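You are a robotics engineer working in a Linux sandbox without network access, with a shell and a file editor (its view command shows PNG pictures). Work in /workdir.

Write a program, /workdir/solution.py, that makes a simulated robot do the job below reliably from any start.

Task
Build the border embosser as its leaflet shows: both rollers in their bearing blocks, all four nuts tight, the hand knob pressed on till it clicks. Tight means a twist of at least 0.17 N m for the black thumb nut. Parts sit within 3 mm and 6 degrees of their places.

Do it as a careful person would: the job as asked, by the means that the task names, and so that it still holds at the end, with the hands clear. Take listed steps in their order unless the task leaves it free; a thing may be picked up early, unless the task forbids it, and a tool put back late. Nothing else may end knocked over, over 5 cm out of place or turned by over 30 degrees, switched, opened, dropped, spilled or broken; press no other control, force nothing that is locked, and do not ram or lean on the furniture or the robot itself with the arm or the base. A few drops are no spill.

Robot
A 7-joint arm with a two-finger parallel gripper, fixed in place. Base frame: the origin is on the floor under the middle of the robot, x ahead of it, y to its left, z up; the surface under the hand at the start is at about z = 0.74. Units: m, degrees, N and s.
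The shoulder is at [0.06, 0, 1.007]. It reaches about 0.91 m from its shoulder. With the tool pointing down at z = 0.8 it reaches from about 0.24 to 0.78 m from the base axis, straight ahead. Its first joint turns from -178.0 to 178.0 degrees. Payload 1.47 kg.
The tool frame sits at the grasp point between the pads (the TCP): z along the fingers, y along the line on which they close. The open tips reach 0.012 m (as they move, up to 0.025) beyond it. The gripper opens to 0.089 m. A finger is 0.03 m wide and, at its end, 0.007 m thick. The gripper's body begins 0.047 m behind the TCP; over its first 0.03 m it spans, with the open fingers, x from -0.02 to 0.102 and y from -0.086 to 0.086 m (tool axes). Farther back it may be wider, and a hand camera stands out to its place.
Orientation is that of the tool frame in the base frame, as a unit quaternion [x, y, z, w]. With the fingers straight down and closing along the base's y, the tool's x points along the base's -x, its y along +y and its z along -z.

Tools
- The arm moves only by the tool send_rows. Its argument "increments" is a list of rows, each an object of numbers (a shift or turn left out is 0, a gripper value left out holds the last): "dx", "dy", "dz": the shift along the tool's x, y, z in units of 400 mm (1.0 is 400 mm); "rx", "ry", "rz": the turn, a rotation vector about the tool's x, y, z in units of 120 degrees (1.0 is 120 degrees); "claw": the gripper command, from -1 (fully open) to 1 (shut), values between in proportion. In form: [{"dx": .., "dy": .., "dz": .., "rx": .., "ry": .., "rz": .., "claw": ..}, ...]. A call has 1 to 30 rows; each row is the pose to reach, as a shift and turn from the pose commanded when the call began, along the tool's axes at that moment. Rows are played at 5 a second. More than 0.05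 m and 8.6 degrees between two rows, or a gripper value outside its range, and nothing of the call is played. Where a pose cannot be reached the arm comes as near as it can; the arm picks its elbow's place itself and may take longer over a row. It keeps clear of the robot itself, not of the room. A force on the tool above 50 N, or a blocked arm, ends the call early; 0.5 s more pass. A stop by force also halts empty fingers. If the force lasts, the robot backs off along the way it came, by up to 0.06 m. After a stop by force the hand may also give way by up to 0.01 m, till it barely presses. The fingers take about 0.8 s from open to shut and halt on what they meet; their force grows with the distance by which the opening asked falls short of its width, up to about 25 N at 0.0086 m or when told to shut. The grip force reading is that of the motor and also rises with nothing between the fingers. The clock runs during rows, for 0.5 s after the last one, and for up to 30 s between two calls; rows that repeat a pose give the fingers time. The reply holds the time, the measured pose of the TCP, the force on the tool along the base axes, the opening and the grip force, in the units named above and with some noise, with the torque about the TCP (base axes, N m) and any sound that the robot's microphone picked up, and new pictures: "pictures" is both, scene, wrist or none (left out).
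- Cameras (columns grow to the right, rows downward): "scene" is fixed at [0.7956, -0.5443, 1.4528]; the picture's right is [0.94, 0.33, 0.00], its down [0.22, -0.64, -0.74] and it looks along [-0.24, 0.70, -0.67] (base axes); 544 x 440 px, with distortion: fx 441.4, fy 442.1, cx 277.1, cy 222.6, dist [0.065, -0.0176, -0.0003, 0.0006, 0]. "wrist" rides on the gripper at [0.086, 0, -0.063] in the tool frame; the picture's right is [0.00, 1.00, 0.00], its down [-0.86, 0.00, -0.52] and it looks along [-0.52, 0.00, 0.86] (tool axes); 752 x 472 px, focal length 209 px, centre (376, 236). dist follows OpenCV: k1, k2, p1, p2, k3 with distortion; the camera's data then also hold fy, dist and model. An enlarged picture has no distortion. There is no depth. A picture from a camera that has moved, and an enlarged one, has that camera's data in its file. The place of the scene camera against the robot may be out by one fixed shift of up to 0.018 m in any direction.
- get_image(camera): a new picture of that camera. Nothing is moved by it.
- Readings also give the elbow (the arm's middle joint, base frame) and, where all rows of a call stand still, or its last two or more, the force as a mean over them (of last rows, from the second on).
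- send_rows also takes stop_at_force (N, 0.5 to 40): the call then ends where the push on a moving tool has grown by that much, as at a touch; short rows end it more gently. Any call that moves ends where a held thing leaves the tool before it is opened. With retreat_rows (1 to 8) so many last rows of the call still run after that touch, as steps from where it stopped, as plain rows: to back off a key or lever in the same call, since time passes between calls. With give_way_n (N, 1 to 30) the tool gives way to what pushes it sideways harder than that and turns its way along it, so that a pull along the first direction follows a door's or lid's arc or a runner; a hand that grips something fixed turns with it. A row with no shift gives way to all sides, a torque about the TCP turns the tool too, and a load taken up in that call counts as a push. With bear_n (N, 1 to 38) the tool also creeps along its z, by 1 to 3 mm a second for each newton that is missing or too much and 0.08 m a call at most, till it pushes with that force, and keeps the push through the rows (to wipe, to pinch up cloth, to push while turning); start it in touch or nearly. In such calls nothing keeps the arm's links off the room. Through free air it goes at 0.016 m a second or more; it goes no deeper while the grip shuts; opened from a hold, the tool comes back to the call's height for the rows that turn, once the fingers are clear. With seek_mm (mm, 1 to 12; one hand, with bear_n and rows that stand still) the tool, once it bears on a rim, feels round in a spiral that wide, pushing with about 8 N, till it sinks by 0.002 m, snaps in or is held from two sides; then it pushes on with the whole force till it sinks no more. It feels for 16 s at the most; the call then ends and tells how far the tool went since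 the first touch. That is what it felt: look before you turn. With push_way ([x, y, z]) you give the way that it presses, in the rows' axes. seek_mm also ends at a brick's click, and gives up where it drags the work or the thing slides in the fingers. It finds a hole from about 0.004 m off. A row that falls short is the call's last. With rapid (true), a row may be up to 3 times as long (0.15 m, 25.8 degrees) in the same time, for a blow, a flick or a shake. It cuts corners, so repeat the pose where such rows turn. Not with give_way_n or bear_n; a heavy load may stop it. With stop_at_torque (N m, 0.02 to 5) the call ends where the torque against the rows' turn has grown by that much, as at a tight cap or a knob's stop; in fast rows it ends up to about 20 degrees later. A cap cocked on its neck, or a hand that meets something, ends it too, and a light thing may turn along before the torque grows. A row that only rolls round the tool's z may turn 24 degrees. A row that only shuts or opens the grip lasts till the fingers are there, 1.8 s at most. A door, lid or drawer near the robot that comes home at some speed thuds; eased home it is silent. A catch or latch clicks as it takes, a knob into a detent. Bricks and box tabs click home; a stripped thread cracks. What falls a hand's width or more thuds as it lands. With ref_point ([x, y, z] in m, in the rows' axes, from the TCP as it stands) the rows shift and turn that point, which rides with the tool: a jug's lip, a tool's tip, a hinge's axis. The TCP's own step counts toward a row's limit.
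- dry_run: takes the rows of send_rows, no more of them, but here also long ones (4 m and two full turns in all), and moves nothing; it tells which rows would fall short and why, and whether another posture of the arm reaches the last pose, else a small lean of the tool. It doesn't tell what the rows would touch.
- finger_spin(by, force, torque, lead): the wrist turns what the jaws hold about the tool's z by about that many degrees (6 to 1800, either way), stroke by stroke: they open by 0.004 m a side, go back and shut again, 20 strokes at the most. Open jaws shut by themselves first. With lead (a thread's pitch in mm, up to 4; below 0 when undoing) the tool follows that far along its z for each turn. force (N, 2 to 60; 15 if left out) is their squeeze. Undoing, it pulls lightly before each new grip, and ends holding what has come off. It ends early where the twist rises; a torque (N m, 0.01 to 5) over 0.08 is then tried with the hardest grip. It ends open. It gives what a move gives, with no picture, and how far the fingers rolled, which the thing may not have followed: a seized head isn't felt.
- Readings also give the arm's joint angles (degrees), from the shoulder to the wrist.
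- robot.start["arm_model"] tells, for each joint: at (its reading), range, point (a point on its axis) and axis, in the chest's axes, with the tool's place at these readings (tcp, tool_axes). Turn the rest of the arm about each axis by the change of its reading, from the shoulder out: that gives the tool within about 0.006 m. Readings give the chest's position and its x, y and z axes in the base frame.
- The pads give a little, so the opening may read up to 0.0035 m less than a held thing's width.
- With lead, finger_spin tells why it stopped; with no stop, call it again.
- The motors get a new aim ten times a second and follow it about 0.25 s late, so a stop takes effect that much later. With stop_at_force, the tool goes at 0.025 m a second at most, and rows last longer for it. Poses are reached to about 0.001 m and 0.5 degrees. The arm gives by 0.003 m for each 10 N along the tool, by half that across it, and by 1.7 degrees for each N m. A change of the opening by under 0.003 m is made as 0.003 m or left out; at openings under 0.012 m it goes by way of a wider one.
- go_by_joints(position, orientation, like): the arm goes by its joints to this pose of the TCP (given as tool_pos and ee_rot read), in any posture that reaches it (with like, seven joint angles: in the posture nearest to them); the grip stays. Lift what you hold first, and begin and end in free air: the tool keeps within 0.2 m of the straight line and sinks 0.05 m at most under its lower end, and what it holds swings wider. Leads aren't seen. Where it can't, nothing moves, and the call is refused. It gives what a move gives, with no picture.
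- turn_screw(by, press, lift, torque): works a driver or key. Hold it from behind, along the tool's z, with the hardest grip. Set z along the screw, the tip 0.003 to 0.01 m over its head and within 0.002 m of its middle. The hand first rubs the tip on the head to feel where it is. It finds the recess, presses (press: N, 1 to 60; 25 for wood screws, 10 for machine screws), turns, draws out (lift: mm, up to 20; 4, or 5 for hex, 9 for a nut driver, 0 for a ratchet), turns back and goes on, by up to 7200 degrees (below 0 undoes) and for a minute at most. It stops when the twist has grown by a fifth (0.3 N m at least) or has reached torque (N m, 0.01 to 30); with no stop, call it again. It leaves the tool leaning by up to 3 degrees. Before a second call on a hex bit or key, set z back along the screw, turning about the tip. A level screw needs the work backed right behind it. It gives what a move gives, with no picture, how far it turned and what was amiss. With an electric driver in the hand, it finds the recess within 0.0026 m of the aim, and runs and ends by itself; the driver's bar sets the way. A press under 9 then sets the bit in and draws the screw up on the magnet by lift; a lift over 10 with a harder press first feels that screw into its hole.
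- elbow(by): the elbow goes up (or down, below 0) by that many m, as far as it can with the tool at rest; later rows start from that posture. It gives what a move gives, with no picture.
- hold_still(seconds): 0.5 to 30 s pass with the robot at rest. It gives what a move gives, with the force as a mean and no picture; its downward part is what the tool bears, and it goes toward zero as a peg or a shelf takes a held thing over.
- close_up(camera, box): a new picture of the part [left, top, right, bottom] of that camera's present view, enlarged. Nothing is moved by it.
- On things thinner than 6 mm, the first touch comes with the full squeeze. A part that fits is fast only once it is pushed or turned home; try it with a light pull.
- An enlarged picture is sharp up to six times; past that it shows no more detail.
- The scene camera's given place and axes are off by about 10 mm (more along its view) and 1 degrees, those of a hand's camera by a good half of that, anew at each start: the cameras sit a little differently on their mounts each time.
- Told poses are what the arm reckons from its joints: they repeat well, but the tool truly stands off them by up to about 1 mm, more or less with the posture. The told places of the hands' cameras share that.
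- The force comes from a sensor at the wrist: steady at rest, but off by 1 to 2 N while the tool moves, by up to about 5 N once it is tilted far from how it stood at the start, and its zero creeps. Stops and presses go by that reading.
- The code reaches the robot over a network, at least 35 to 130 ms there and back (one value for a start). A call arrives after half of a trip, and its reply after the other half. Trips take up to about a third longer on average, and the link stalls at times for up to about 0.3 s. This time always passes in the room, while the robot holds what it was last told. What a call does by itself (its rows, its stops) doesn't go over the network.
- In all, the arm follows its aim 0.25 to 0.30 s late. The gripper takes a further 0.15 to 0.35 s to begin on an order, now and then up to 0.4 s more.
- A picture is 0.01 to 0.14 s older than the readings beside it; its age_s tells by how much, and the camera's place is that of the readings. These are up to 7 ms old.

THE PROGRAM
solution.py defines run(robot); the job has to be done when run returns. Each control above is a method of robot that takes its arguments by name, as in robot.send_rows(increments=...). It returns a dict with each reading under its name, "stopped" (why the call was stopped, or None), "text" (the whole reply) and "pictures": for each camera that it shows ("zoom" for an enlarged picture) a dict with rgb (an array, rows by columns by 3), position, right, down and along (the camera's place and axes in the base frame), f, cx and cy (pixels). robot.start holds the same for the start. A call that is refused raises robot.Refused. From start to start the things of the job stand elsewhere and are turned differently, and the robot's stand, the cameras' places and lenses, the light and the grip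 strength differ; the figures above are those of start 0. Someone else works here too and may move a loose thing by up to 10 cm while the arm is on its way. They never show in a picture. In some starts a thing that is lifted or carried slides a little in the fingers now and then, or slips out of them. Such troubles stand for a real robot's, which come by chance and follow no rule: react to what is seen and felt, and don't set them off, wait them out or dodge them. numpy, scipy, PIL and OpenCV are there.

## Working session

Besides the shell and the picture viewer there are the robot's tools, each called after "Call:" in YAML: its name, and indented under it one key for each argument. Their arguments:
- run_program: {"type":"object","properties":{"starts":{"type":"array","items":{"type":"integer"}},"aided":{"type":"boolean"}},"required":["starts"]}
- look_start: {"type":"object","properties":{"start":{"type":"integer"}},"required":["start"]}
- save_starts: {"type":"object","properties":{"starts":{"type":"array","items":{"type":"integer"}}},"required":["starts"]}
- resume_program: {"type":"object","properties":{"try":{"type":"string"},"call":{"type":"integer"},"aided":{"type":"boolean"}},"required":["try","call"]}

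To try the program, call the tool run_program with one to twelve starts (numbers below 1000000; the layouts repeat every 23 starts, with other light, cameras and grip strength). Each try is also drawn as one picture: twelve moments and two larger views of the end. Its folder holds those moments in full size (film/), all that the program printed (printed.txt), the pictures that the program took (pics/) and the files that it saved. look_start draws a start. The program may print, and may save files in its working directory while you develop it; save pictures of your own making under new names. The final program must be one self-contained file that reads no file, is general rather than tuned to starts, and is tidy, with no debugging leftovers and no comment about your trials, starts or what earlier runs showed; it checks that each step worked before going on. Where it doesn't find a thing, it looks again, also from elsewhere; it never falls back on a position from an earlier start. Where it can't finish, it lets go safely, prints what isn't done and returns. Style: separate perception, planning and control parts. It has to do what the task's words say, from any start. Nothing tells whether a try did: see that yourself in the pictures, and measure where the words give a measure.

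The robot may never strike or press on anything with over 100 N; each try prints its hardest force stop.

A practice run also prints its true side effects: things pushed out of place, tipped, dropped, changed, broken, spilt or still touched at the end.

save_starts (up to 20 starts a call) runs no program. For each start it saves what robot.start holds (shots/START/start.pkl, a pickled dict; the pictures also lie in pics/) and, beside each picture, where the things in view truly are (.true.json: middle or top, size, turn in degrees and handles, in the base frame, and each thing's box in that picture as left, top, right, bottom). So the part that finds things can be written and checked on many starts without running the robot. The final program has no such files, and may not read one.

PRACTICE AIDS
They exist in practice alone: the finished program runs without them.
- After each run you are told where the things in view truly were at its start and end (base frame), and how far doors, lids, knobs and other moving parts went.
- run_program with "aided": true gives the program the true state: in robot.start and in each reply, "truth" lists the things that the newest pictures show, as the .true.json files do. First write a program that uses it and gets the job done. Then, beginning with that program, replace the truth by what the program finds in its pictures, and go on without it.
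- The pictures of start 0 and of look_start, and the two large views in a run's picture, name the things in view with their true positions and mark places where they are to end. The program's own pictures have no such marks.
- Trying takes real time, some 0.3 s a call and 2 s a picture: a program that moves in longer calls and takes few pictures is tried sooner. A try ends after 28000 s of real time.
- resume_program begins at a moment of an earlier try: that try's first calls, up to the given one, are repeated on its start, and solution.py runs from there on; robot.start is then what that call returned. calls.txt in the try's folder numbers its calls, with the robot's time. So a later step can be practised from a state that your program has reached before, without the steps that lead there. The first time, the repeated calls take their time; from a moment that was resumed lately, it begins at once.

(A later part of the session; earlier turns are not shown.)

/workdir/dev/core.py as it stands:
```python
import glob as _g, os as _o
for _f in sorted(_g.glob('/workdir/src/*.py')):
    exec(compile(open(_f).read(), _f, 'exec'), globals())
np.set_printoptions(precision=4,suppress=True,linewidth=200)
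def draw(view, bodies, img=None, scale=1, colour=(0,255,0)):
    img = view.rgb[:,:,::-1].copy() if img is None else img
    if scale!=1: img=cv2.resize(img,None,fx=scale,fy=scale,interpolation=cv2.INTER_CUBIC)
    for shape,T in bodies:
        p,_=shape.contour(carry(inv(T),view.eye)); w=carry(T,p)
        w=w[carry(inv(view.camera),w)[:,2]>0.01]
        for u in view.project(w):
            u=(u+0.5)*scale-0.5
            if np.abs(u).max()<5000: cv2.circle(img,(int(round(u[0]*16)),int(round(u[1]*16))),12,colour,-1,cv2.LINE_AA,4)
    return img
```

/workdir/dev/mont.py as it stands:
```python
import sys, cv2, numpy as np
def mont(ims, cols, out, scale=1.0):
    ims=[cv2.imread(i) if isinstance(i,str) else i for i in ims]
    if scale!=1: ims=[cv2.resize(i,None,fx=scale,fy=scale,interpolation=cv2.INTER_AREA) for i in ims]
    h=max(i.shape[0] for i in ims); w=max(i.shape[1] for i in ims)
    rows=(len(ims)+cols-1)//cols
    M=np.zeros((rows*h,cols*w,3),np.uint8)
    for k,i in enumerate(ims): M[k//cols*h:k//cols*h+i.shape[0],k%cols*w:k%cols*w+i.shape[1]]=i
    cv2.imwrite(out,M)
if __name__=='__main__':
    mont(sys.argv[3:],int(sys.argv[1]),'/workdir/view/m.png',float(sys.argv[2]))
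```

View /workdir/view/a.png

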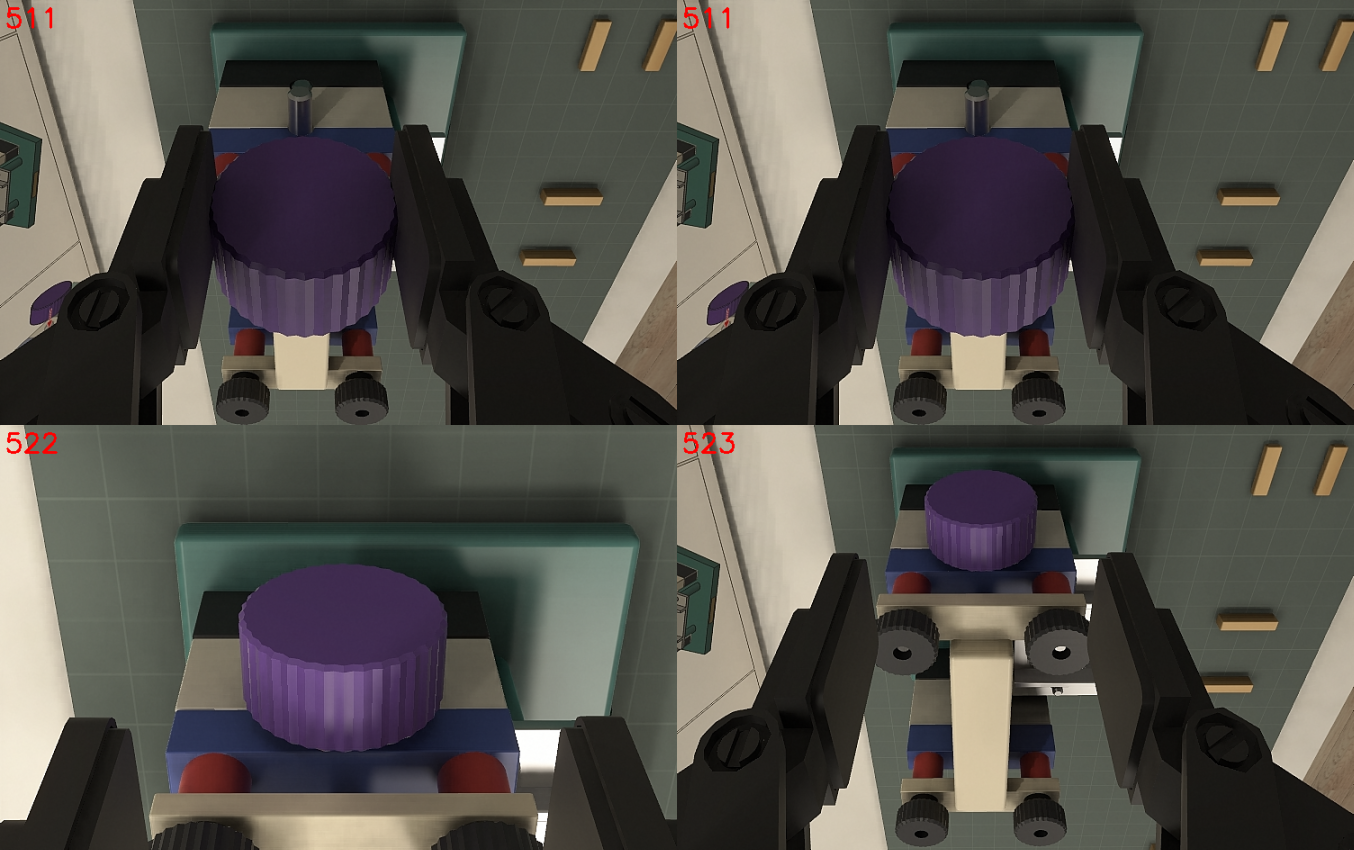

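```bash
cd /workdir && ls && wc -l src/*.py && cat src/20_parts.py
```

```text
dev
pics
runs
shots
solution.py
src
start0
view
    14 src/00_head.py
   258 src/10_geometry.py
   240 src/20_parts.py
   156 src/30_edges.py
   146 src/32_search.py
    81 src/34_calibration.py
   123 src/36_finder.py
   115 src/40_bench.py
   111 src/50_kinematics.py
    66 src/55_planning.py
   170 src/57_grasping.py
    95 src/70_arm.py
    83 src/72_pilot.py
   185 src/74_scout.py
   198 src/76_fitter.py
   137 src/90_job.py
  2178 total
# ======================================================================================
# The kit, in millimetres. The base's frame has its origin on the plate, amid the four
# posts, with x along the rollers towards the knob, y towards the back and z up.
# ======================================================================================
SIDES = (-1, 1)
POST_X, POST_Y, POST_TOP = 60.0, 28.0, 104.0
PIN_X, PIN_Y, PILLAR_TOP, PIN_TOP = 40.0, -43.0, 35.0, 44.8
POSTS = [(-POST_X, -POST_Y), (POST_X, POST_Y), (-POST_X, POST_Y), (POST_X, -POST_Y)]
PLATE_THICKNESS, MAT_THICKNESS, REST_HEIGHT = 14.0, 6.0, 8.0
BLOCK_WIDTH, BLACK_HEIGHT, WHITE_HEIGHT, BLUE_HEIGHT, SPACER_HEIGHT = 16.0, 24.0, 31.0, 16.0, 14.0
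BRIDGE_FOOT, BRIDGE_HEIGHT, NUT_HEIGHT = 7.0, 16.0, 15.0
WHITE_LEVEL, BLUE_LEVEL, SPACER_LEVEL, BRIDGE_LEVEL, NUT_LEVEL = np.cumsum(
    [BLACK_HEIGHT, WHITE_HEIGHT, BLUE_HEIGHT, SPACER_HEIGHT, BRIDGE_FOOT])
AXLE_PLAY, END_PLAY, SHORT_SHAFT, LONG_SHAFT, KNOB_BORE, KNOB_LENGTH = 0.5, 4.4, 68.8, 85.8, 16.0, 21.0
THREAD_PITCH, THREAD_TRAVEL = 1.0, 5.8
SEAT_TOLERANCE = 2.5 * MM


@dataclass(frozen=True, eq=False)
class Hold:
    """Where the pads can pinch a part: across which axis, how wide it is there, and around which point."""
    across: np.ndarray
    width: float
    point: np.ndarray
    cost: float = 0.0


def holds(across, width, points, cost=0.0):
    """Holds at the points, of which the first is the best balanced."""
    points = np.array(points, float)
    return [Hold(across, width * MM, p * MM, cost + 0.4 * np.linalg.norm(p - points[0])) for p in points]


@dataclass(eq=False)
class Kind:
    """A kind of part. rests are the directions in its frame that can point up, the usual ones first."""
    name: str
    paint: str
    shape: Shape
    holds: list
    rests: list
    half_turns: list = field(default_factory=list)   # axes of the half turns that leave it looking the same
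    axis: np.ndarray = None                          # it is round about this axis
    usual_rests: int = 1
    look_alikes: list = field(default_factory=list)  # turns that change how it lies but hardly its outline

    def flips(self):
        return [np.eye(4)] + [turn(axis, 180, self.shape.centre) for axis in self.half_turns]

    def equivalents(self, step):
        """All turns that leave the part looking the same; those about a round part's axis step degrees apart."""
        spins = [np.eye(4)] if self.axis is None else [turn(self.axis, a) for a in np.arange(0, 360, step)]
        return [flip @ spin for flip in self.flips() for spin in spins]

    def nearest(self, T, like):
        """The pose that puts the part where T does and is turned most nearly as like is."""
        options = [T @ flip for flip in self.flips()]
        if self.axis is not None:
            options = [pose((swing(like[:3, :3] @ self.axis, P[:3, :3] @ self.axis) @ like)[:3, :3], P[:3, 3])
                       for P in options]
        return min(options, key=lambda P: gap(P, like)[1])

    def apart(self, A, B):
        """By how much (distance of the middles, angle) two poses of the part differ."""
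        A = self.nearest(A, B)
        return np.linalg.norm(self.middle(A) - self.middle(B)), gap(A, B)[1]

    def middle(self, T):
        return carry(T, self.shape.centre)

    def bottom(self, T):
        return carry(T, self.shape.corners)[:, 2].min()

    def levelled(self, T):
        """The pose set straight on the nearest rest, unless that would move the part by more than a fit can err."""
        options = ((T @ E, up) for E in self.equivalents(2) for up in self.rests)
        P, up = max(options, key=lambda option: option[0][2, :3] @ option[1])
        level = swing(P[:3, :3] @ up, Z, self.middle(P)) @ P
        moved = np.abs(carry(level, self.shape.corners) - carry(P, self.shape.corners))[:, 2].max()
        return level if moved < 1.5 * MM else P

    def resting(self, up, yaw, place):
        """The pose with that direction up, the middle over the place and the underside at its height."""
        T = turn(Z, yaw) @ swing(up, Z) @ shift(-self.shape.centre)
        return shift(place[0], place[1], place[2] - self.bottom(T)) @ T

    def restings(self, up, place, step=30):
        """The different poses of that kind, about step degrees apart."""
        first = self.resting(up, 0, place)
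        period = next(yaw for yaw in (step, 180, 360) if self.apart(first, self.resting(up, yaw, place))[1] < 1)
        return [self.resting(up, yaw, place) for yaw in np.arange(0, period, step)]


def base_kind():
    solids = [Box((-83.9, 83.9), (-82, 45), (-PLATE_THICKNESS - 0.3, 0))]
    for at in POSTS:
        solids += [Rod(2, (0, POST_TOP - 1.2), 5.85, at, False),
                   Rod(2, (POST_TOP - 3, POST_TOP + 0.1), 3.95, at, False)]
    for at in [(s * PIN_X, PIN_Y) for s in SIDES]:
        solids += [Rod(2, (0, PILLAR_TOP - 0.3), 13.7, at), Rod(2, (0, PIN_TOP - 1.3), 5.7, at, False),
                   Rod(2, (0, PIN_TOP), 3.95, at, False)]
    return Kind('base', 'teal', Shape(solids, spacing=3), [], [Z])


def block_kind(name, paint, height, notch_heights):
    ends = (0.2, height - 0.2)
    notches = [Rod(0, (-7.87, 7.87), 10.7, (0, np.clip(z, *ends))) for z in notch_heights]
    lips = [n.side_line(np.array([s * n.radius, 0]), 2 * MM) for n in notches for s in SIDES]
    holes = [Rod(2, ends, 7.25, (0, s * POST_Y)) for s in SIDES]
    shape = Shape([Box((-7.87, 7.87), (-38.85, 38.85), ends)], holes + notches, lips)
    pinches = holds(X, BLOCK_WIDTH, [(0, y, height - 4) for y in (0, -14, 14, -28, 28)])
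    pinches += holds(Y, 78, [(0, 0, height / 2), (0, 0, height - 6), (0, 0, 6)], cost=30)
    pinches += holds(Z, height, [(4, y, height / 2) for y in (0, -20, 20)], cost=30)
    if len(notch_heights) == 2:
        return Kind(name, paint, shape, pinches, [Z, X], [Z, X, Y])
    rolls = (90, 180, 270) if height == BLOCK_WIDTH else (180,)
    return Kind(name, paint, shape, pinches, [Z, X, -Z], [Z], look_alikes=[turn(Y, a, shape.centre) for a in rolls])


def roller_kind(name, paint, body, far_end):
    shaft = [Rod(0, (1.1 - SHORT_SHAFT, far_end - 1.1), 9.87, painted=False),
             Rod(0, (-SHORT_SHAFT, far_end), 7.1, painted=False)]
    pinches = holds(Y, 30, [(x, 0, 0) for x in (0, -14, 14)])
    if far_end == SHORT_SHAFT:
        return Kind(name, paint, Shape(body + shaft), pinches, [Z], [Z], X)
    return Kind(name, paint, Shape(body + shaft), pinches, [Z], axis=X, look_alikes=[turn(Z, 180)])


def feed_plate_kind():
    ribs = [Box((s * 26.2, s * 29.7), (-24.65, 24.65), (1, 13.6)) for s in SIDES]
    shape = Shape([Box((-48.85, 48.85), (-24.65, 24.65), (0.2, 3.8))] + ribs,
                  [Rod(2, (0.2, 3.8), 7.4, (s * PIN_X, 0)) for s in SIDES])
    pinches = holds(X, 60, [(0, y, 11) for y in (0, -20.5, 20.5)])
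    return Kind('feed plate', 'silver', shape, pinches, [Z], [Z])


def bridge_kind():
    feet = [Box((s * 51, s * 68.85), (-38.85, 38.85), (0.3, BRIDGE_FOOT - 0.1)) for s in SIDES]
    shape = Shape([Box((-51.5, 51.5), (-12, 12), (1.5, BRIDGE_HEIGHT - 1.3))] + feet,
                  [Rod(2, (0.3, BRIDGE_FOOT - 0.1), 7.45, at) for at in POSTS])
    pinches = holds(Y, 24, [(x, 0, 11.5) for x in (0, -12, 12, -24, 24)])
    return Kind('bridge', 'white', shape, pinches, [Z, -Z], [Z], look_alikes=[turn(X, 180, shape.centre)])


def spacer_kind():
    ends = (0.1, SPACER_HEIGHT - 0.05)
    shape = Shape([Rod(2, ends, 15.6)], [Rod(2, ends, 6.95)], spacing=1)
    return Kind('spacer', 'red', shape, holds(Y, 16, [(0, 0, 11), (0, 0, 7)]), [Z, X], [X], Z)


def nut_kind():
    shape = Shape([Rod(2, (6.05, NUT_HEIGHT - 1.2), 24.6), Rod(2, (7, NUT_HEIGHT), 22.65), Rod(2, (0, 7), 14)],
                  [Rod(2, (0, NUT_HEIGHT), 6.5)], spacing=1, rough=0.25)
    on_rim_and_collar = unit(np.array([-6.05, 0, 5.3]))
    return Kind('thumb nut', 'black', shape, holds(Y, 25, [(0, 0, 11.5), (0, 0, 8.5)]), [Z, on_rim_and_collar, X, -Z],
                axis=Z, usual_rests=2, look_alikes=[turn(X, 180, 10 * MM * Z)])


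def knob_kind():
    shape = Shape([Rod(0, (0.7, KNOB_LENGTH - 0.7), 45.6), Rod(0, (0, KNOB_LENGTH), 43.7)],
                  [Rod(0, (0, KNOB_BORE), 10.6)], spacing=1.5, rough=0.35)
    return Kind('hand knob', 'purple', shape, holds(Y, 46, [(KNOB_LENGTH / 2, 0, 0)]), [Z, X, -X], axis=X,
                look_alikes=[turn(Z, 180, shape.centre)])


def leaflet_shape():
    """The leaflet on its stand, with the frames of its pictures: x along its foot, y up its slope, z out of it."""
    frames = [Box((x, x + 79), (y, y + 86.5), (0, 0.4)) for x in np.arange(-200, 200, 80.2) for y in (101.5, 189.5)]
    return Shape([Box((-210, 210), (7, 307), (-3, 0)), Box((-200, 200), (14, 100.5), (0, 0.4))] + frames,
                 spacing=8, rough=1.0)


BASE, LEAFLET = base_kind(), leaflet_shape()
BLACK_BLOCK = block_kind('black bearing block', 'black', BLACK_HEIGHT, [BLACK_HEIGHT])
WHITE_BLOCK = block_kind('white bearing block', 'white', WHITE_HEIGHT, [0, WHITE_HEIGHT])
BLUE_BLOCK = block_kind('blue bearing block', 'blue', BLUE_HEIGHT, [0])
RUBBER_ROLLER = roller_kind('rubber roller', 'black', [Rod(0, (-49, 49), 29.85)], SHORT_SHAFT)
GOLD_ROLLER = roller_kind('gold roller', 'gold', [Rod(0, (-48.9, 48.9), 30), Rod(0, (-49.7, 49.7), 27.8)], LONG_SHAFT)
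FEED_PLATE, BRIDGE, SPACER, NUT, KNOB = feed_plate_kind(), bridge_kind(), spacer_kind(), nut_kind(), knob_kind()


@dataclass(frozen=True, eq=False)
class Step:
    """A part of the leaflet's list, with its seat in the base's frame and the way it moves to get there."""
    kind: Kind
    seat: np.ndarray
    entry: float            # how far before the seat it meets what guides it
    fall: float = 0.0       # how far it may slide home by itself, where the hand has no room to follow
    way: np.ndarray = field(default_factory=lambda: -Z)

    @property
    def lead_in(self):
        """The shift from the seat to where the part hangs before its guides, clear above the posts."""
        before = -(self.entry + 3 * MM) * self.way
        return np.r_[before[:2], (POST_TOP + 8) * MM - self.kind.bottom(self.seat)]

    def short_of_seat(self, T):
        """How far a part at T, in the base's frame, still has to go."""
        return (self.kind.middle(self.seat) - self.kind.middle(T)) @ self.way


def leaflet_steps():
    def onto_posts(kind, places, level, fall):
        return [Step(kind, shift_mm(x, y, level), (POST_TOP - level) * MM, fall * MM) for x, y in places]

    def into_notches(kind, level):
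        return [Step(kind, shift_mm(0, 0, level - AXLE_PLAY), 12 * MM)]

    ends = [(s * POST_X, 0) for s in SIDES]
    return (onto_posts(BLACK_BLOCK, ends, 0, 30) + into_notches(RUBBER_ROLLER, WHITE_LEVEL)
            + [Step(FEED_PLATE, shift_mm(0, PIN_Y, PILLAR_TOP), (PIN_TOP - PILLAR_TOP) * MM)]
            + onto_posts(WHITE_BLOCK, ends, WHITE_LEVEL, 20) + into_notches(GOLD_ROLLER, BLUE_LEVEL)
            + onto_posts(BLUE_BLOCK, ends, BLUE_LEVEL, 20) + onto_posts(SPACER, POSTS, SPACER_LEVEL, 15)
            + onto_posts(BRIDGE, [(0, 0)], BRIDGE_LEVEL, 5) + onto_posts(NUT, POSTS, NUT_LEVEL, 6)
            + [Step(KNOB, shift_mm(LONG_SHAFT - KNOB_BORE, 0, BLUE_LEVEL - AXLE_PLAY), KNOB_BORE * MM, way=-X)])


STEPS = leaflet_steps()
NUT_STEPS = [step for step in STEPS if step.kind is NUT]
FULL_OPENING = 0.0889


def fingertip_reach(opening):
    """How far the fingertips stand beyond the TCP; they swing on 55 mm links."""
    return np.sqrt((55 * MM) ** 2 - (opening / 2 - 9 * MM) ** 2) - 30 * MM


def finger_solids(opening):
    """The fingers and their links, in the tool frame."""
    half, tip = opening / 2 / MM, fingertip_reach(opening) / MM
    return [solid for s in SIDES for solid in (
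        Box((-15, 15), (s * half, s * (half + 7.5)), (tip - 40, tip)),
        Box((-9, 9), (s * (half + 4), s * (half + 13)), (tip - 40, tip - 8)),
        Box((-15, 15), (s * (half + 3), s * (half + 19)), (tip - 54, tip - 36)),
        Box((-9, 9), (s * 12, s * (half + 36)), (-95, tip - 50)))]


PALM_SOLIDS = [Box((-20, 20), (-40, 40), (-77, -47)), Box((-40, 40), (-54, 54), (-260, -77)),
               Box((-62, -20), (-17, 17), (-126, -82))]
CAMERA_SOLIDS = [Box((20, 104), (-17, 17), (-110, -47)), Box((20, 70), (-17, 17), (-170, -110))]
```

```bash
cd /workdir && cat src/76_fitter.py src/90_job.py
```

```text
# ======================================================================================
# Control, part 4: picking, placing, screwing and pressing
# ======================================================================================
class Fitter:
    TOUCH, PUSH = 4.0, 8.0
    NUT_TORQUE = 0.24

    def __init__(self, pilot, scout):
        self.pilot, self.scout, self.arm, self.kinematics = pilot, scout, pilot.arm, pilot.kinematics
        self.failed_picks = []  # the tool poses tried since a part was last taken

    @property
    def bench(self):
        return self.pilot.bench

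    @property
    def clicked(self):
        """Whether the part that was taken last has clicked."""
        return 'snap' in self.arm.heard

    def plan(self, part, goal):
        return plan_transfer(self.kinematics, self.bench.obstacles(part), part, goal, self.failed_picks)

    def take(self, part, goal, transfer):
        """Picks the part up for the goal. Returns the transfer that was used in the end."""
        self.failed_picks.append(transfer.pick)
        transfer = self.hover_over(part, goal, transfer)
        grasp, stand_off = transfer.grasp, transfer.pick @ shift(-STAND_OFF * Z)
        self.arm.glide(stand_off, opening=transfer.opening)
        if not self.arm.probe(transfer.pick, self.TOUCH, 6 * MM):
            self.arm.glide(self.arm.pose @ shift(-MM * Z))
            if gap(self.arm.pose, transfer.pick)[0] > 4 * MM:
                self.note_hindrance()
                self.arm.glide(stand_off)
                raise Setback(f'the fingers met something beside the {part.kind.name}')
        self.arm.set_fingers(0)
        if not -4 * MM < self.arm.opening - grasp.width < 2.5 * MM:
            self.bench.strike_off(part)
            self.arm.set_fingers(transfer.opening)
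            self.arm.glide(stand_off)
            raise Setback(f'the fingers did not close on the {part.kind.name}', part.middle)
        self.bench.loose.remove(part)
        self.bench.hindrances.clear()
        self.pilot.held, self.arm.heard, self.failed_picks = Held(grasp, inv(grasp.tool)), '', []
        lift = 15 * MM * Z if part.way_out is None else self.bench.base[:3, :3] @ part.way_out
        self.arm.probe(shift(lift) @ self.arm.pose, 15, 5 * MM)
        self.pilot.check_grip()
        return transfer

    def note_hindrance(self):
        """Marks the places just beyond the fingertips as taken."""
        corner = np.array([15 * MM, self.arm.opening / 2 + 3.5 * MM, 0])
        tips = lattice(-corner, corner, 1) + (fingertip_reach(self.arm.opening) + 2 * MM) * Z
        self.bench.hindrances.append(carry(self.arm.pose, tips))

    def hover_over(self, part, goal, transfer):
        """Brings the open hand close to the part, till a look from there agrees with the plan."""
        for _ in range(3):
            self.pilot.travel(transfer.pick @ shift(-STAND_OFF * Z), transfer.opening)
            seen = self.scout.look_again(part)
            if seen is None:
                self.bench.strike_off(part)
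                raise Setback(f'the {part.kind.name} is not where it was', part.middle)
            distance, angle = part.kind.apart(seen.pose, part.pose)
            transfer.start, part.pose = seen.pose @ inv(part.pose) @ transfer.start, seen.pose
            transfer.opening = room_to_pick(self.bench.obstacles(part), transfer.grasp, transfer.pick)[0]
            if distance < 5 * MM and angle < 10 and transfer.opening and self.kinematics.reaches(transfer.pick):
                return transfer
            transfer = self.plan(part, goal)
            if transfer is None:
                break
        raise Setback(f'no good hold on the {part.kind.name}')

    def nudge(self, part):
        """Pushes a hemmed-in part into the open, if there is a way."""
        least_inside = min(self.bench.within_mat(part.middle), 0.03)
        push = plan_nudge(self.kinematics, self.bench.obstacles(part), part,
                          lambda place: self.bench.within_mat(place) >= least_inside)
        if push:
            start, end = push
            self.pilot.travel(shift(STAND_OFF * Z) @ start, 0)
            if self.arm.probe(start, self.TOUCH):
                self.arm.probe(end, self.PUSH)
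                self.arm.glide(shift(3 * MM * unit((start - end)[:3, 3])) @ self.arm.pose)
            self.arm.glide(shift(STAND_OFF * Z) @ self.arm.pose)

    def insert(self, step, seat):
        """Brings the held part onto its guides and along them, as far as the hand can follow."""
        def tool_at(short):
            return self.bench.base @ shift(-short * step.way) @ seat @ inv(self.pilot.held.pose)

        def short():
            self.pilot.check_grip()
            return step.short_of_seat(inv(self.bench.base) @ self.pilot.load.pose)

        def lookout():
            return self.bench.base @ shift(step.lead_in) @ seat @ inv(self.pilot.held.pose)

        def slide(to):
            """Sets off slowly, and so again after each touch, till the part is there or gets no farther."""
            before = np.inf
            while to + 2.5 * MM < short() < before - MM:
                before = short()
                if self.arm.probe(tool_at(max(to, min(before, step.entry) - 4 * MM)), self.TOUCH, 1.5 * MM):
                    self.arm.probe(tool_at(to - 0.7 * MM), self.TOUCH + 1, 8 * MM)

        for _ in range(4):
            if not self.kinematics.reaches(lookout()):
                raise Setback(f'the {step.kind.name} has shifted too far in the fingers')
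            self.pilot.travel(lookout())
            self.scout.look_into_hand()
            if gap(self.arm.pose, lookout())[0] > 8 * MM:
                continue
            goal = Goal([], self.bench.base[:3, :3] @ step.way, step.fall + 3 * MM)
            end = goal.fall_from(self.bench.obstacles(), self.pilot.held.grasp, tool_at(0))[0]
            if end == np.inf or not self.kinematics.reaches(tool_at(end)):
                raise Setback(f'the {step.kind.name} sits badly in the fingers')
            end = max(end, (THREAD_TRAVEL + 1.5) * MM) if step.kind is NUT else end
            self.arm.glide(lookout())
            self.arm.probe(tool_at(step.entry + 3 * MM), self.TOUCH, 8 * MM)
            if short() < step.entry + 5 * MM:
                self.arm.settle(tool_at(step.entry + 3 * MM))
                slide(end)
                if short() > end + 2.5 * MM:
                    self.feel_for_hole(goal.way)
                if short() < end + 2.5 * MM:
                    return
            self.arm.probe(shift(-goal.way * max(step.entry + 4 * MM - short(), 0)) @ self.arm.pose, 15, 5 * MM)
            self.pilot.check_grip()
        raise Setback(f'the {step.kind.name} would not go in')

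    def feel_for_hole(self, way):
        self.arm.play([self.arm.aim] * 5, bear_n=self.PUSH, seek_mm=3, push_way=(self.arm.aim[:3, :3].T @ way).tolist())

    def press_till_click(self, step):
        """Presses the knob home. That slides its roller against the far block, so both are then drawn back."""
        way = self.bench.base[:3, :3] @ step.way
        for force in (self.TOUCH, self.TOUCH, self.PUSH, self.PUSH, 1.5 * self.PUSH, 2 * self.PUSH):
            if not self.clicked:
                self.arm.probe(shift(1.5 * MM * way) @ self.arm.aim, force, MM)
                self.pilot.check_grip()
        if not self.clicked:
            self.arm.probe(shift(-way * (step.entry + 10 * MM)) @ self.arm.pose, self.PUSH, 4 * MM)
            raise Setback(f'the {step.kind.name} did not click')
        self.arm.settle(shift(-way * END_PLAY / 2 * MM) @ self.arm.pose, 0.7 * MM)

    def let_go(self, way):
        """Opens the fingers a little and draws them back against the way in which they came."""
        self.arm.set_fingers(self.pilot.held.grasp.opening(RELEASE_GAP))
        self.pilot.held = None
        self.arm.glide(shift(-way * 20 * MM) @ self.arm.pose)

    def rise_over_posts(self):
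        lowest = self.arm.pose[2, 3] + extents(hand_body(self.arm.opening), self.arm.pose[2, :3])[0]
        height = self.bench.base[2, 3] + (POST_TOP + 35) * MM
        self.arm.glide(shift(0, 0, max(0.0, height - lowest)) @ self.arm.pose, 0.02)

    def tighten(self, step, short):
        """Screws down the nut that sits that far short of its seat, till the twist is reached.

        The fingertips sweep over the bridge's beam, so they stay just above it and follow the nut only in part.
        """
        def tool_at(height):
            level = (BRIDGE_LEVEL + BRIDGE_HEIGHT + 1.4) * MM + height
            tips = carry(self.bench.base, np.r_[step.seat[:2, 3], level])
            facing = self.kinematics.bearing(shift(tips)) + 180
            return tool_pose(tips, facing, -self.bench.base[:3, 2]) @ shift(-fingertip_reach(width) * Z)

        width, follow = NUT.holds[0].width, 0.3
        self.pilot.travel(tool_at(25 * MM), width + 10 * MM)
        for _ in range(int(THREAD_TRAVEL / THREAD_PITCH) + 5):
            self.arm.glide(tool_at(follow * short), 8 * MM, width + 10 * MM)
            advance = np.clip(short, 0.1 * MM, THREAD_PITCH * MM)
            self.arm.spin(360, self.NUT_TORQUE, follow * advance / MM)
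            if 'rose to the torque' in str(self.arm.stopped):
                return
            if self.arm.stopped:
                self.arm.set_fingers(width + 10 * MM)
                break
            short = max(0.0, short - advance)
        raise Setback('the thumb nut did not get tight', self.bench.seat_place(step))

    def lay_down(self, end):
        """Sets the held part down at that pose, or as near as the hand gets. Returns it as a loose part."""
        tool = end @ inv(self.pilot.held.pose)
        fall = Goal([], -Z, 0.1).fall_from(self.bench.obstacles(), self.pilot.held.grasp, tool)[0]
        self.pilot.travel(shift(0, 0, min(fall, 0.1) + 12 * MM) @ tool)
        self.arm.probe(shift(0, 0, min(fall, 0.1) - MM) @ tool, self.TOUCH)
        self.pilot.check_grip()
        self.bench.loose.append(Part(self.pilot.held.kind, end, LIKELY))
        self.let_go(-Z)
        return self.bench.loose[-1]

    def lower_and_let_go(self):
        """The last resort: sets the held part down on whatever is beneath it."""
        drop = self.pilot.held.kind.bottom(self.pilot.load.pose) - self.bench.table_level
        self.arm.probe(shift(0, 0, -drop) @ self.arm.pose, self.TOUCH, 5 * MM)
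        self.let_go(-Z)
# ======================================================================================
# The job
# ======================================================================================
class Job:
    TRIES = 10

    def __init__(self, robot):
        self.troubles = (Setback, robot.Refused, ValueError)
        self.pilot = Pilot(robot)
        self.scout = Scout(self.pilot)
        self.fitter = Fitter(self.pilot, self.scout)
        self.astray = None      # where to look for the part that the last setback was about
        self.offered = None     # the last step whose part has been brought to its seat

    @property
    def bench(self):
        return self.pilot.bench

    def work(self):
        try:
            self.persist(self.scout.survey)
            for step in STEPS:
                if step not in self.bench.done:
                    self.persist(self.carry_out, step)
                if step is NUT_STEPS[-1]:
                    for nut in NUT_STEPS:
                        self.persist(self.fitter.tighten, nut, 0.0)
            print('The embosser is built: four nuts are tight and the knob has clicked.')
        except Exception as reason:
            left = [step.kind.name for step in STEPS if not self.bench or step not in self.bench.done]
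            print(f'Not finished, because {reason}. Still to be mounted: {", ".join(left)}.')
        self.withdraw()

    def persist(self, action, *arguments):
        self.astray = None
        for _ in range(self.TRIES):
            try:
                return action(*arguments)
            except self.troubles as trouble:
                print(f'Setback: {trouble}.')
                self.astray, last = getattr(trouble, 'near', None), str(trouble)
        raise GiveUp(last)

    def withdraw(self):
        """Leaves the hand empty and well above the work."""
        if self.pilot.held:
            try:
                self.persist(self.put_aside)
            except GiveUp:
                self.fitter.lower_and_let_go()
        self.pilot.rise()

    def carry_out(self, step):
        """One step of the leaflet, taken up wherever an earlier attempt at it has left off."""
        self.put_aside()
        short = None
        if self.offered is step:
            self.scout.go_over_seat(step)
            short = self.check_seat(step)
        if short is None:
            self.mount(step)
            short = self.check_seat(step)
        if short is None:
            raise Setback(f'the {step.kind.name} is not on its seat', self.bench.seat_place(step))
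        if step.kind is NUT:
            self.fitter.tighten(step, short)
            short = self.check_seat(step)
            if short is None or short > SEAT_TOLERANCE:
                raise Setback('the thumb nut has not come down to the bridge', self.bench.seat_place(step))
        self.bench.done.append(step)

    def check_seat(self, step):
        """How far short of its seat the step's part sits, or None if it has to be mounted anew."""
        self.fitter.rise_over_posts()
        seen = self.scout.look_at_seat(step)
        if seen is None:
            return None
        short = step.short_of_seat(inv(self.bench.base) @ seen.pose)
        if step.kind is KNOB:
            home = self.fitter.clicked and short < step.entry / 2
        else:
            home = short < SEAT_TOLERANCE + (THREAD_TRAVEL * MM if step.kind is NUT else 0)
        self.bench.loose = [part for part in self.bench.loose if not part.overlaps(seen)]
        if home:
            return max(short, 0.0)
        self.bench.loose.append(Part(step.kind, seen.pose, CERTAIN, -(step.entry - short + 4 * MM) * step.way))
        return None

    def mount(self, step):
        bench, fitter = self.bench, self.fitter
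        self.scout.search(step.kind, bench.base[:3, 3] if self.astray is None else self.astray)
        parts = bench.loose_of(step.kind)
        if not parts:
            raise Setback(f'no {step.kind.name} is to be seen')
        parts = [part for part in parts if bench.in_the_way(part)] or parts
        base = bench.base
        goal = Goal([base @ step.seat @ E for E in step.kind.equivalents(15)], base[:3, :3] @ step.way, step.fall,
                    base[:3, :3] @ step.lead_in)
        plans = self.plans(parts, goal) or self.plans([self.shift_over(parts[0], goal)], goal)
        if not plans:
            raise Setback(f'no single grasp takes the {step.kind.name} to its seat')
        transfer, part = min(plans, key=lambda plan: plan[0].cost)
        transfer = fitter.take(part, goal, transfer)
        self.offered = step
        fitter.insert(step, inv(base) @ transfer.end)
        if step.kind is KNOB:
            fitter.press_till_click(step)
        fitter.let_go(goal.way)

    def plans(self, parts, goal):
        return [(transfer, part) for part in parts if (transfer := self.fitter.plan(part, goal))]

    def shift_over(self, part, goal):
        """Lays a part that no single grasp takes to the goal in a handier way, and returns it."""
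        kinematics, obstacles = self.pilot.kinematics, self.bench.obstacles(part)
        if can_be_lifted(kinematics, obstacles, part):
            for stopover in stopovers(kinematics, obstacles, part.kind, self.bench.resting_places(part), goal):
                if transfer := self.fitter.plan(part, stopover):
                    return self.fitter.lay_down(self.fitter.take(part, stopover, transfer).end)
        self.fitter.nudge(part)
        self.bench.loose.remove(part)
        self.bench.hindrances.clear()
        raise Setback(f'the {part.kind.name} could not be taken as it lay', part.middle)

    def put_aside(self):
        """Lays down what the hand may hold, turning it as little as can be."""
        if not self.pilot.held:
            return
        load, grip = self.pilot.load, self.pilot.held.pose
        options = [T @ E for poses in self.bench.resting_places(load) for T in poses for E in load.kind.equivalents(30)]
        if not options:
            raise GiveUp('there is no free spot on the mat')
        self.fitter.lay_down(min(options, key=lambda T: self.pilot.kinematics.strain(T @ inv(grip))))


def run(robot):
    Job(robot).work()
```

```bash
cd /workdir && ls runs runs/018_start21 runs/018_start21/film; ls runs/018_start21/pics | tail -20; cat runs/018_start21/printed.txt | tail -20; ls shots | head -30; cat src/70_arm.py
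```

```text
runs:
002_start7
003_start7
004_start0
005_start5
006_start5
007_start5
008_start5
009_start5
010_start0
010_start2
011_start1
011_start10
011_start11
011_start3
011_start4
011_start5
011_start6
011_start7
011_start8
011_start9
012_start5
013_start5
014_start0
014_start1
014_start2
014_start3
014_start4
014_start6
015_start0
015_start1
015_start10
015_start11
015_start2
015_start7
015_start8
015_start9
016_start0
017_start10
017_start11
017_start12
017_start13
017_start14
017_start15
017_start16
017_start17
017_start18
017_start19
017_start20
017_start21
018_start18
018_start19
018_start21
018_start22

runs/018_start21:
calls.txt
film
film.png
log.pkl
pics
printed.txt
solution.py
states.pkl
trace.txt

runs/018_start21/film:
00_0s.png
01_40s.png
02_105s.png
03_159s.png
04_223s.png
05_318s.png
06_396s.png
07_545s.png
08_886s.png
09_1184s.png
10_1323s.png
11_1566s.png
508_zoom.json
508_zoom.png
521_zoom.json
521_zoom.png
522_zoom.json
522_zoom.png
541_zoom.json
541_zoom.png
542_zoom.json
542_zoom.png
557_zoom.json
557_zoom.png
563_zoom.json
563_zoom.png
564_zoom.json
564_zoom.png
575_zoom.json
575_zoom.png
576_zoom.json
576_zoom.png
Setback: the white bearing block is not where it was.
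The embosser is built: four nuts are tight and the knob has clicked.
0
1
10
11
2
3
4
5
6
7
8
9
# ======================================================================================
# Control, part 1: the arm and its camera
# ======================================================================================
class Arm:
    """Moves the tool through poses in the base frame and keeps the latest readings."""
    ROW_KEYS, ROW_TURN, MOST_ROWS = ('dx', 'dy', 'dz', 'rx', 'ry', 'rz'), 8.0, 30
    DEAD_BAND = np.r_[[0.5 * MM] * 3, [np.radians(0.3)] * 3]

    def __init__(self, robot):
        self.robot, self.heard = robot, ''
        self.read(robot.start)

    def read(self, reply, aim=None):
        """Takes in a reply. Rows count from the commanded pose, so that is kept, and drawn towards the readings."""
        self.reply, self.stopped = reply, reply.get('stopped')
        self.pose = pose(Rotation.from_quat(reply['ee_rot']).as_matrix(), reply['tool_pos'])
        self.force = np.array(reply.get('mean force', reply['ft_force']))
        self.opening, self.joints = reply['grip_width'], np.array(reply['joint angles'])
        self.heard += str(reply.get('heard', ''))
        if aim is None or self.stopped:
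            self.aim = self.pose
        else:
            miss = untwist(inv(aim) @ self.pose)
            self.aim = aim @ twist(np.sign(miss) * np.maximum(0.3 * np.abs(miss), np.abs(miss) - self.DEAD_BAND))

    def play(self, path, opening=None, **options):
        """Plays the poses as rows, in as many calls as it takes. False if a call was stopped."""
        claw = {} if opening is None else {'claw': float(np.clip(1 - 2 * opening / FULL_OPENING, -1, 1))}
        origin, units = self.aim, np.r_[[0.4] * 3, [np.radians(120)] * 3]
        for first in range(0, len(path), self.MOST_ROWS):
            chunk = path[first:first + self.MOST_ROWS]
            rows = [dict(zip(self.ROW_KEYS, (untwist(inv(origin) @ T) / units).tolist()), **claw) for T in chunk]
            origin = chunk[-1]
            self.read(self.robot.send_rows(increments=rows, **options), origin)
            if self.stopped:
                return False
        return True

    def glide(self, target, step=0.015, opening=None, **options):
        return self.play(straight(self.aim, target, step, self.ROW_TURN) + [target], opening, **options)

    def settle(self, target, within=0.45 * MM):
        """Goes to a target close by as exactly as the arm can."""
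        for _ in range(3):
            self.glide(target)
            distance, angle = gap(self.pose, target)
            if distance < within and angle < 0.4:
                return

    def probe(self, target, force, step=3 * MM):
        """Goes gently towards the target. False if it met something on the way."""
        return self.glide(target, step, stop_at_force=force)

    def set_fingers(self, opening):
        self.play([self.aim] * 3, opening)

    def raise_elbow(self):
        self.read(self.robot.elbow(by=0.3), self.aim)

    def spin(self, degrees, torque, lead):
        self.read(self.robot.finger_spin(by=degrees, force=15, torque=torque, lead=lead))

    def go_by_joints(self, target, joints):
        quaternion = Rotation.from_matrix(target[:3, :3]).as_quat()
        self.read(self.robot.go_by_joints(position=target[:3, 3].tolist(), orientation=quaternion.tolist(),
                                          like=joints.tolist()))


class Eyes:
    """The wrist camera, with what is known of how it sits on the hand."""

    def __init__(self, arm):
        self.arm = arm
        self.lens = View(arm.robot.start['pictures']['wrist'])
        self.mounting = Mounting(inv(arm.pose) @ self.lens.told)
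        self.white = white_point(self.lens)

    def _view(self, reply):
        hand = Shape(finger_solids(self.arm.opening) + PALM_SOLIDS[:1], spacing=50)
        view = View(next(iter(reply['pictures'].values())), self.arm.pose, [(hand, self.arm.pose)])
        view.white = self.white
        return self.mounting.correct(view)

    def wide(self):
        return self._view(self.arm.robot.get_image(camera='wrist'))

    def close(self, points, margin=8):
        """An enlarged picture that holds the points."""
        self.lens.camera = self.mounting.camera_at(self.arm.pose)
        pixels, size = self.lens.project(points), self.lens.size
        middle, half = (pixels.min(0) + pixels.max(0)) / 2, np.ptp(pixels, axis=0) / 2 + margin
        half = size / 2 * np.clip((2 * half / size).max(), 1 / 6, 1)
        middle = np.clip(middle, half, size - half)
        box = np.round(np.r_[middle - half, middle + half]).astype(int)
        return self._view(self.arm.robot.close_up(camera='wrist', box=box.tolist()))
```

View /workdir/runs/018_start21/film.png

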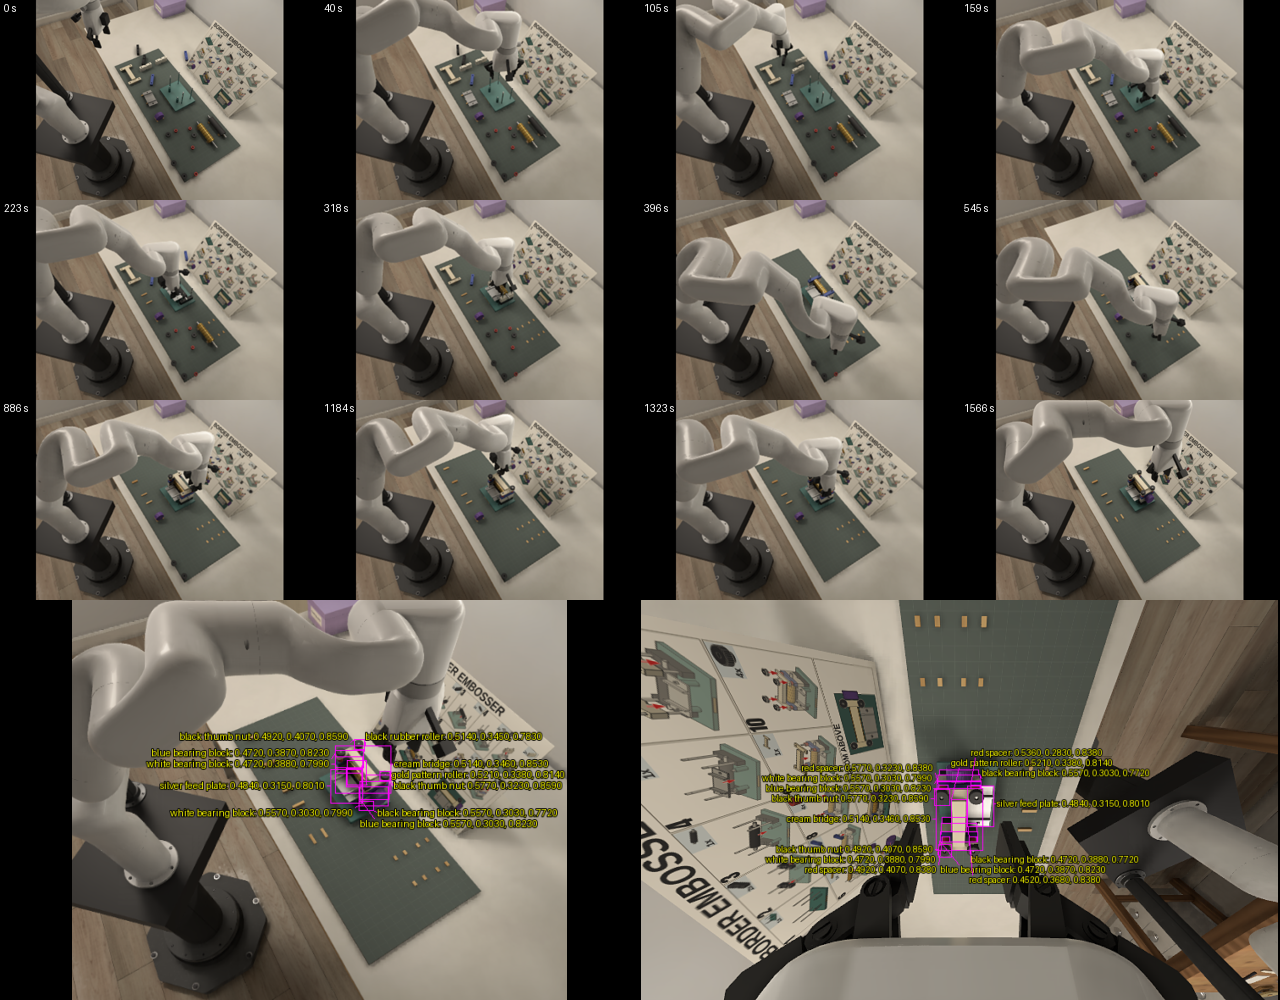

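```bash
cd /workdir && tail -60 runs/018_start21/calls.txt | cut -c1-220 | head -30; grep -n "s18" runs/018_start21/trace.txt | head -40; cat dev/pics.py dev/st.py dev/logs.py
```

```text
465 1253.1 s send_rows
466 1254.3 s send_rows
467 1255.5 s send_rows
468 1257.2 s send_rows
469 1258.4 s send_rows
470 1259.5 s send_rows
471 1259.6 s close_up
472 1259.7 s close_up
473 1262.5 s send_rows
474 1263.9 s send_rows
475 1293.4 s finger_spin
476 1294.4 s send_rows
477 1323.3 s finger_spin
478 1324.4 s send_rows
479 1353.9 s finger_spin
480 1354.9 s send_rows
481 1384.4 s finger_spin
482 1385.5 s send_rows
483 1415.1 s finger_spin
484 1416.7 s send_rows
485 1445.0 s finger_spin
486 1446.1 s send_rows
487 1460.8 s finger_spin
488 1462.1 s send_rows
489 1462.2 s close_up
490 1462.3 s close_up
491 1464.7 s send_rows
492 1466.3 s send_rows
493 1479.0 s finger_spin
494 1481.1 s send_rows
"""pics.py RUN call call ... : montage of the pictures of those calls"""
import sys; sys.path.insert(0,'/workdir/dev')
from logs import *
from mont import mont
log=load(sys.argv[1]); ims=[]
for i in map(int,sys.argv[2:]):
    j=i
    while not log[j][2].get('pictures'): j-=1
    im=pic(log,j)['rgb'][:,:,::-1].copy(); cv2.putText(im,str(j),(5,30),0,1,(0,0,255),2); ims.append(im)
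mont(ims,3 if len(ims)>4 else 2,'/workdir/view/a.png',0.66 if len(ims)>4 else 0.9)
from logs import *
KINDS={k.name:k for k in Scout.KINDS}
def state(run,call=None):
    st=pickle.load(open(f'/workdir/runs/{run}/states.pkl','rb'))
    if call is None: return sorted(st)
    s=st[max(k for k in st if k<=call)]
    b=Bench(s['base']); b.mat,b.fixed=s['mat'],s['fixed']
    if s.get('board'): lo,hi,T=s['board']; b.leaflet=T@shift((lo[0]+hi[0])/2+0.004,lo[1],0)
    else: b.leaflet=s.get('leaflet')
    b.loose=[Part(KINDS[e[0]],*e[1:]) for e in s['loose']]; b.done=[STEPS[i] for i in s['done']]
    return b,Mounting(*s['mount']),s['white']
import pickle, cv2, numpy as np
from core import *
def load(run):
    return pickle.load(open(f'/workdir/runs/{run}/log.pkl','rb'))
def pic(log,i,cam=None):
    ps=log[i][2]['pictures']; p=ps[cam] if cam else next(iter(ps.values()))
    return {**p,'rgb':cv2.imdecode(p['rgb'],1)}
def reading(log,i):
    while 'tool_pos' not in log[i][2]: i-=1
    return log[i][2]
def tool_at(log,i):
    r=reading(log,i); return pose(Rotation.from_quat(r['ee_rot']).as_matrix(),r['tool_pos'])
def view(log,i,white=None):
    r=reading(log,i); T=tool_at(log,i)
    v=View(pic(log,i,'wrist' if i==0 else None),T,[(Shape(finger_solids(r['grip_width'])+PALM_SOLIDS[:1],spacing=50),T)])
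    v.white=white if white is not None else white_point(View(pic(log,0,'wrist')))
    return v
def tagged(log,tag): return [view(log,i) for i,e in enumerate(log) if e[2].get('tag')==tag]
def show(T): e=untwist(T); return '%s mm %s deg'%((e[:3]*1000).round(2),np.degrees(e[3:]).round(2))
```

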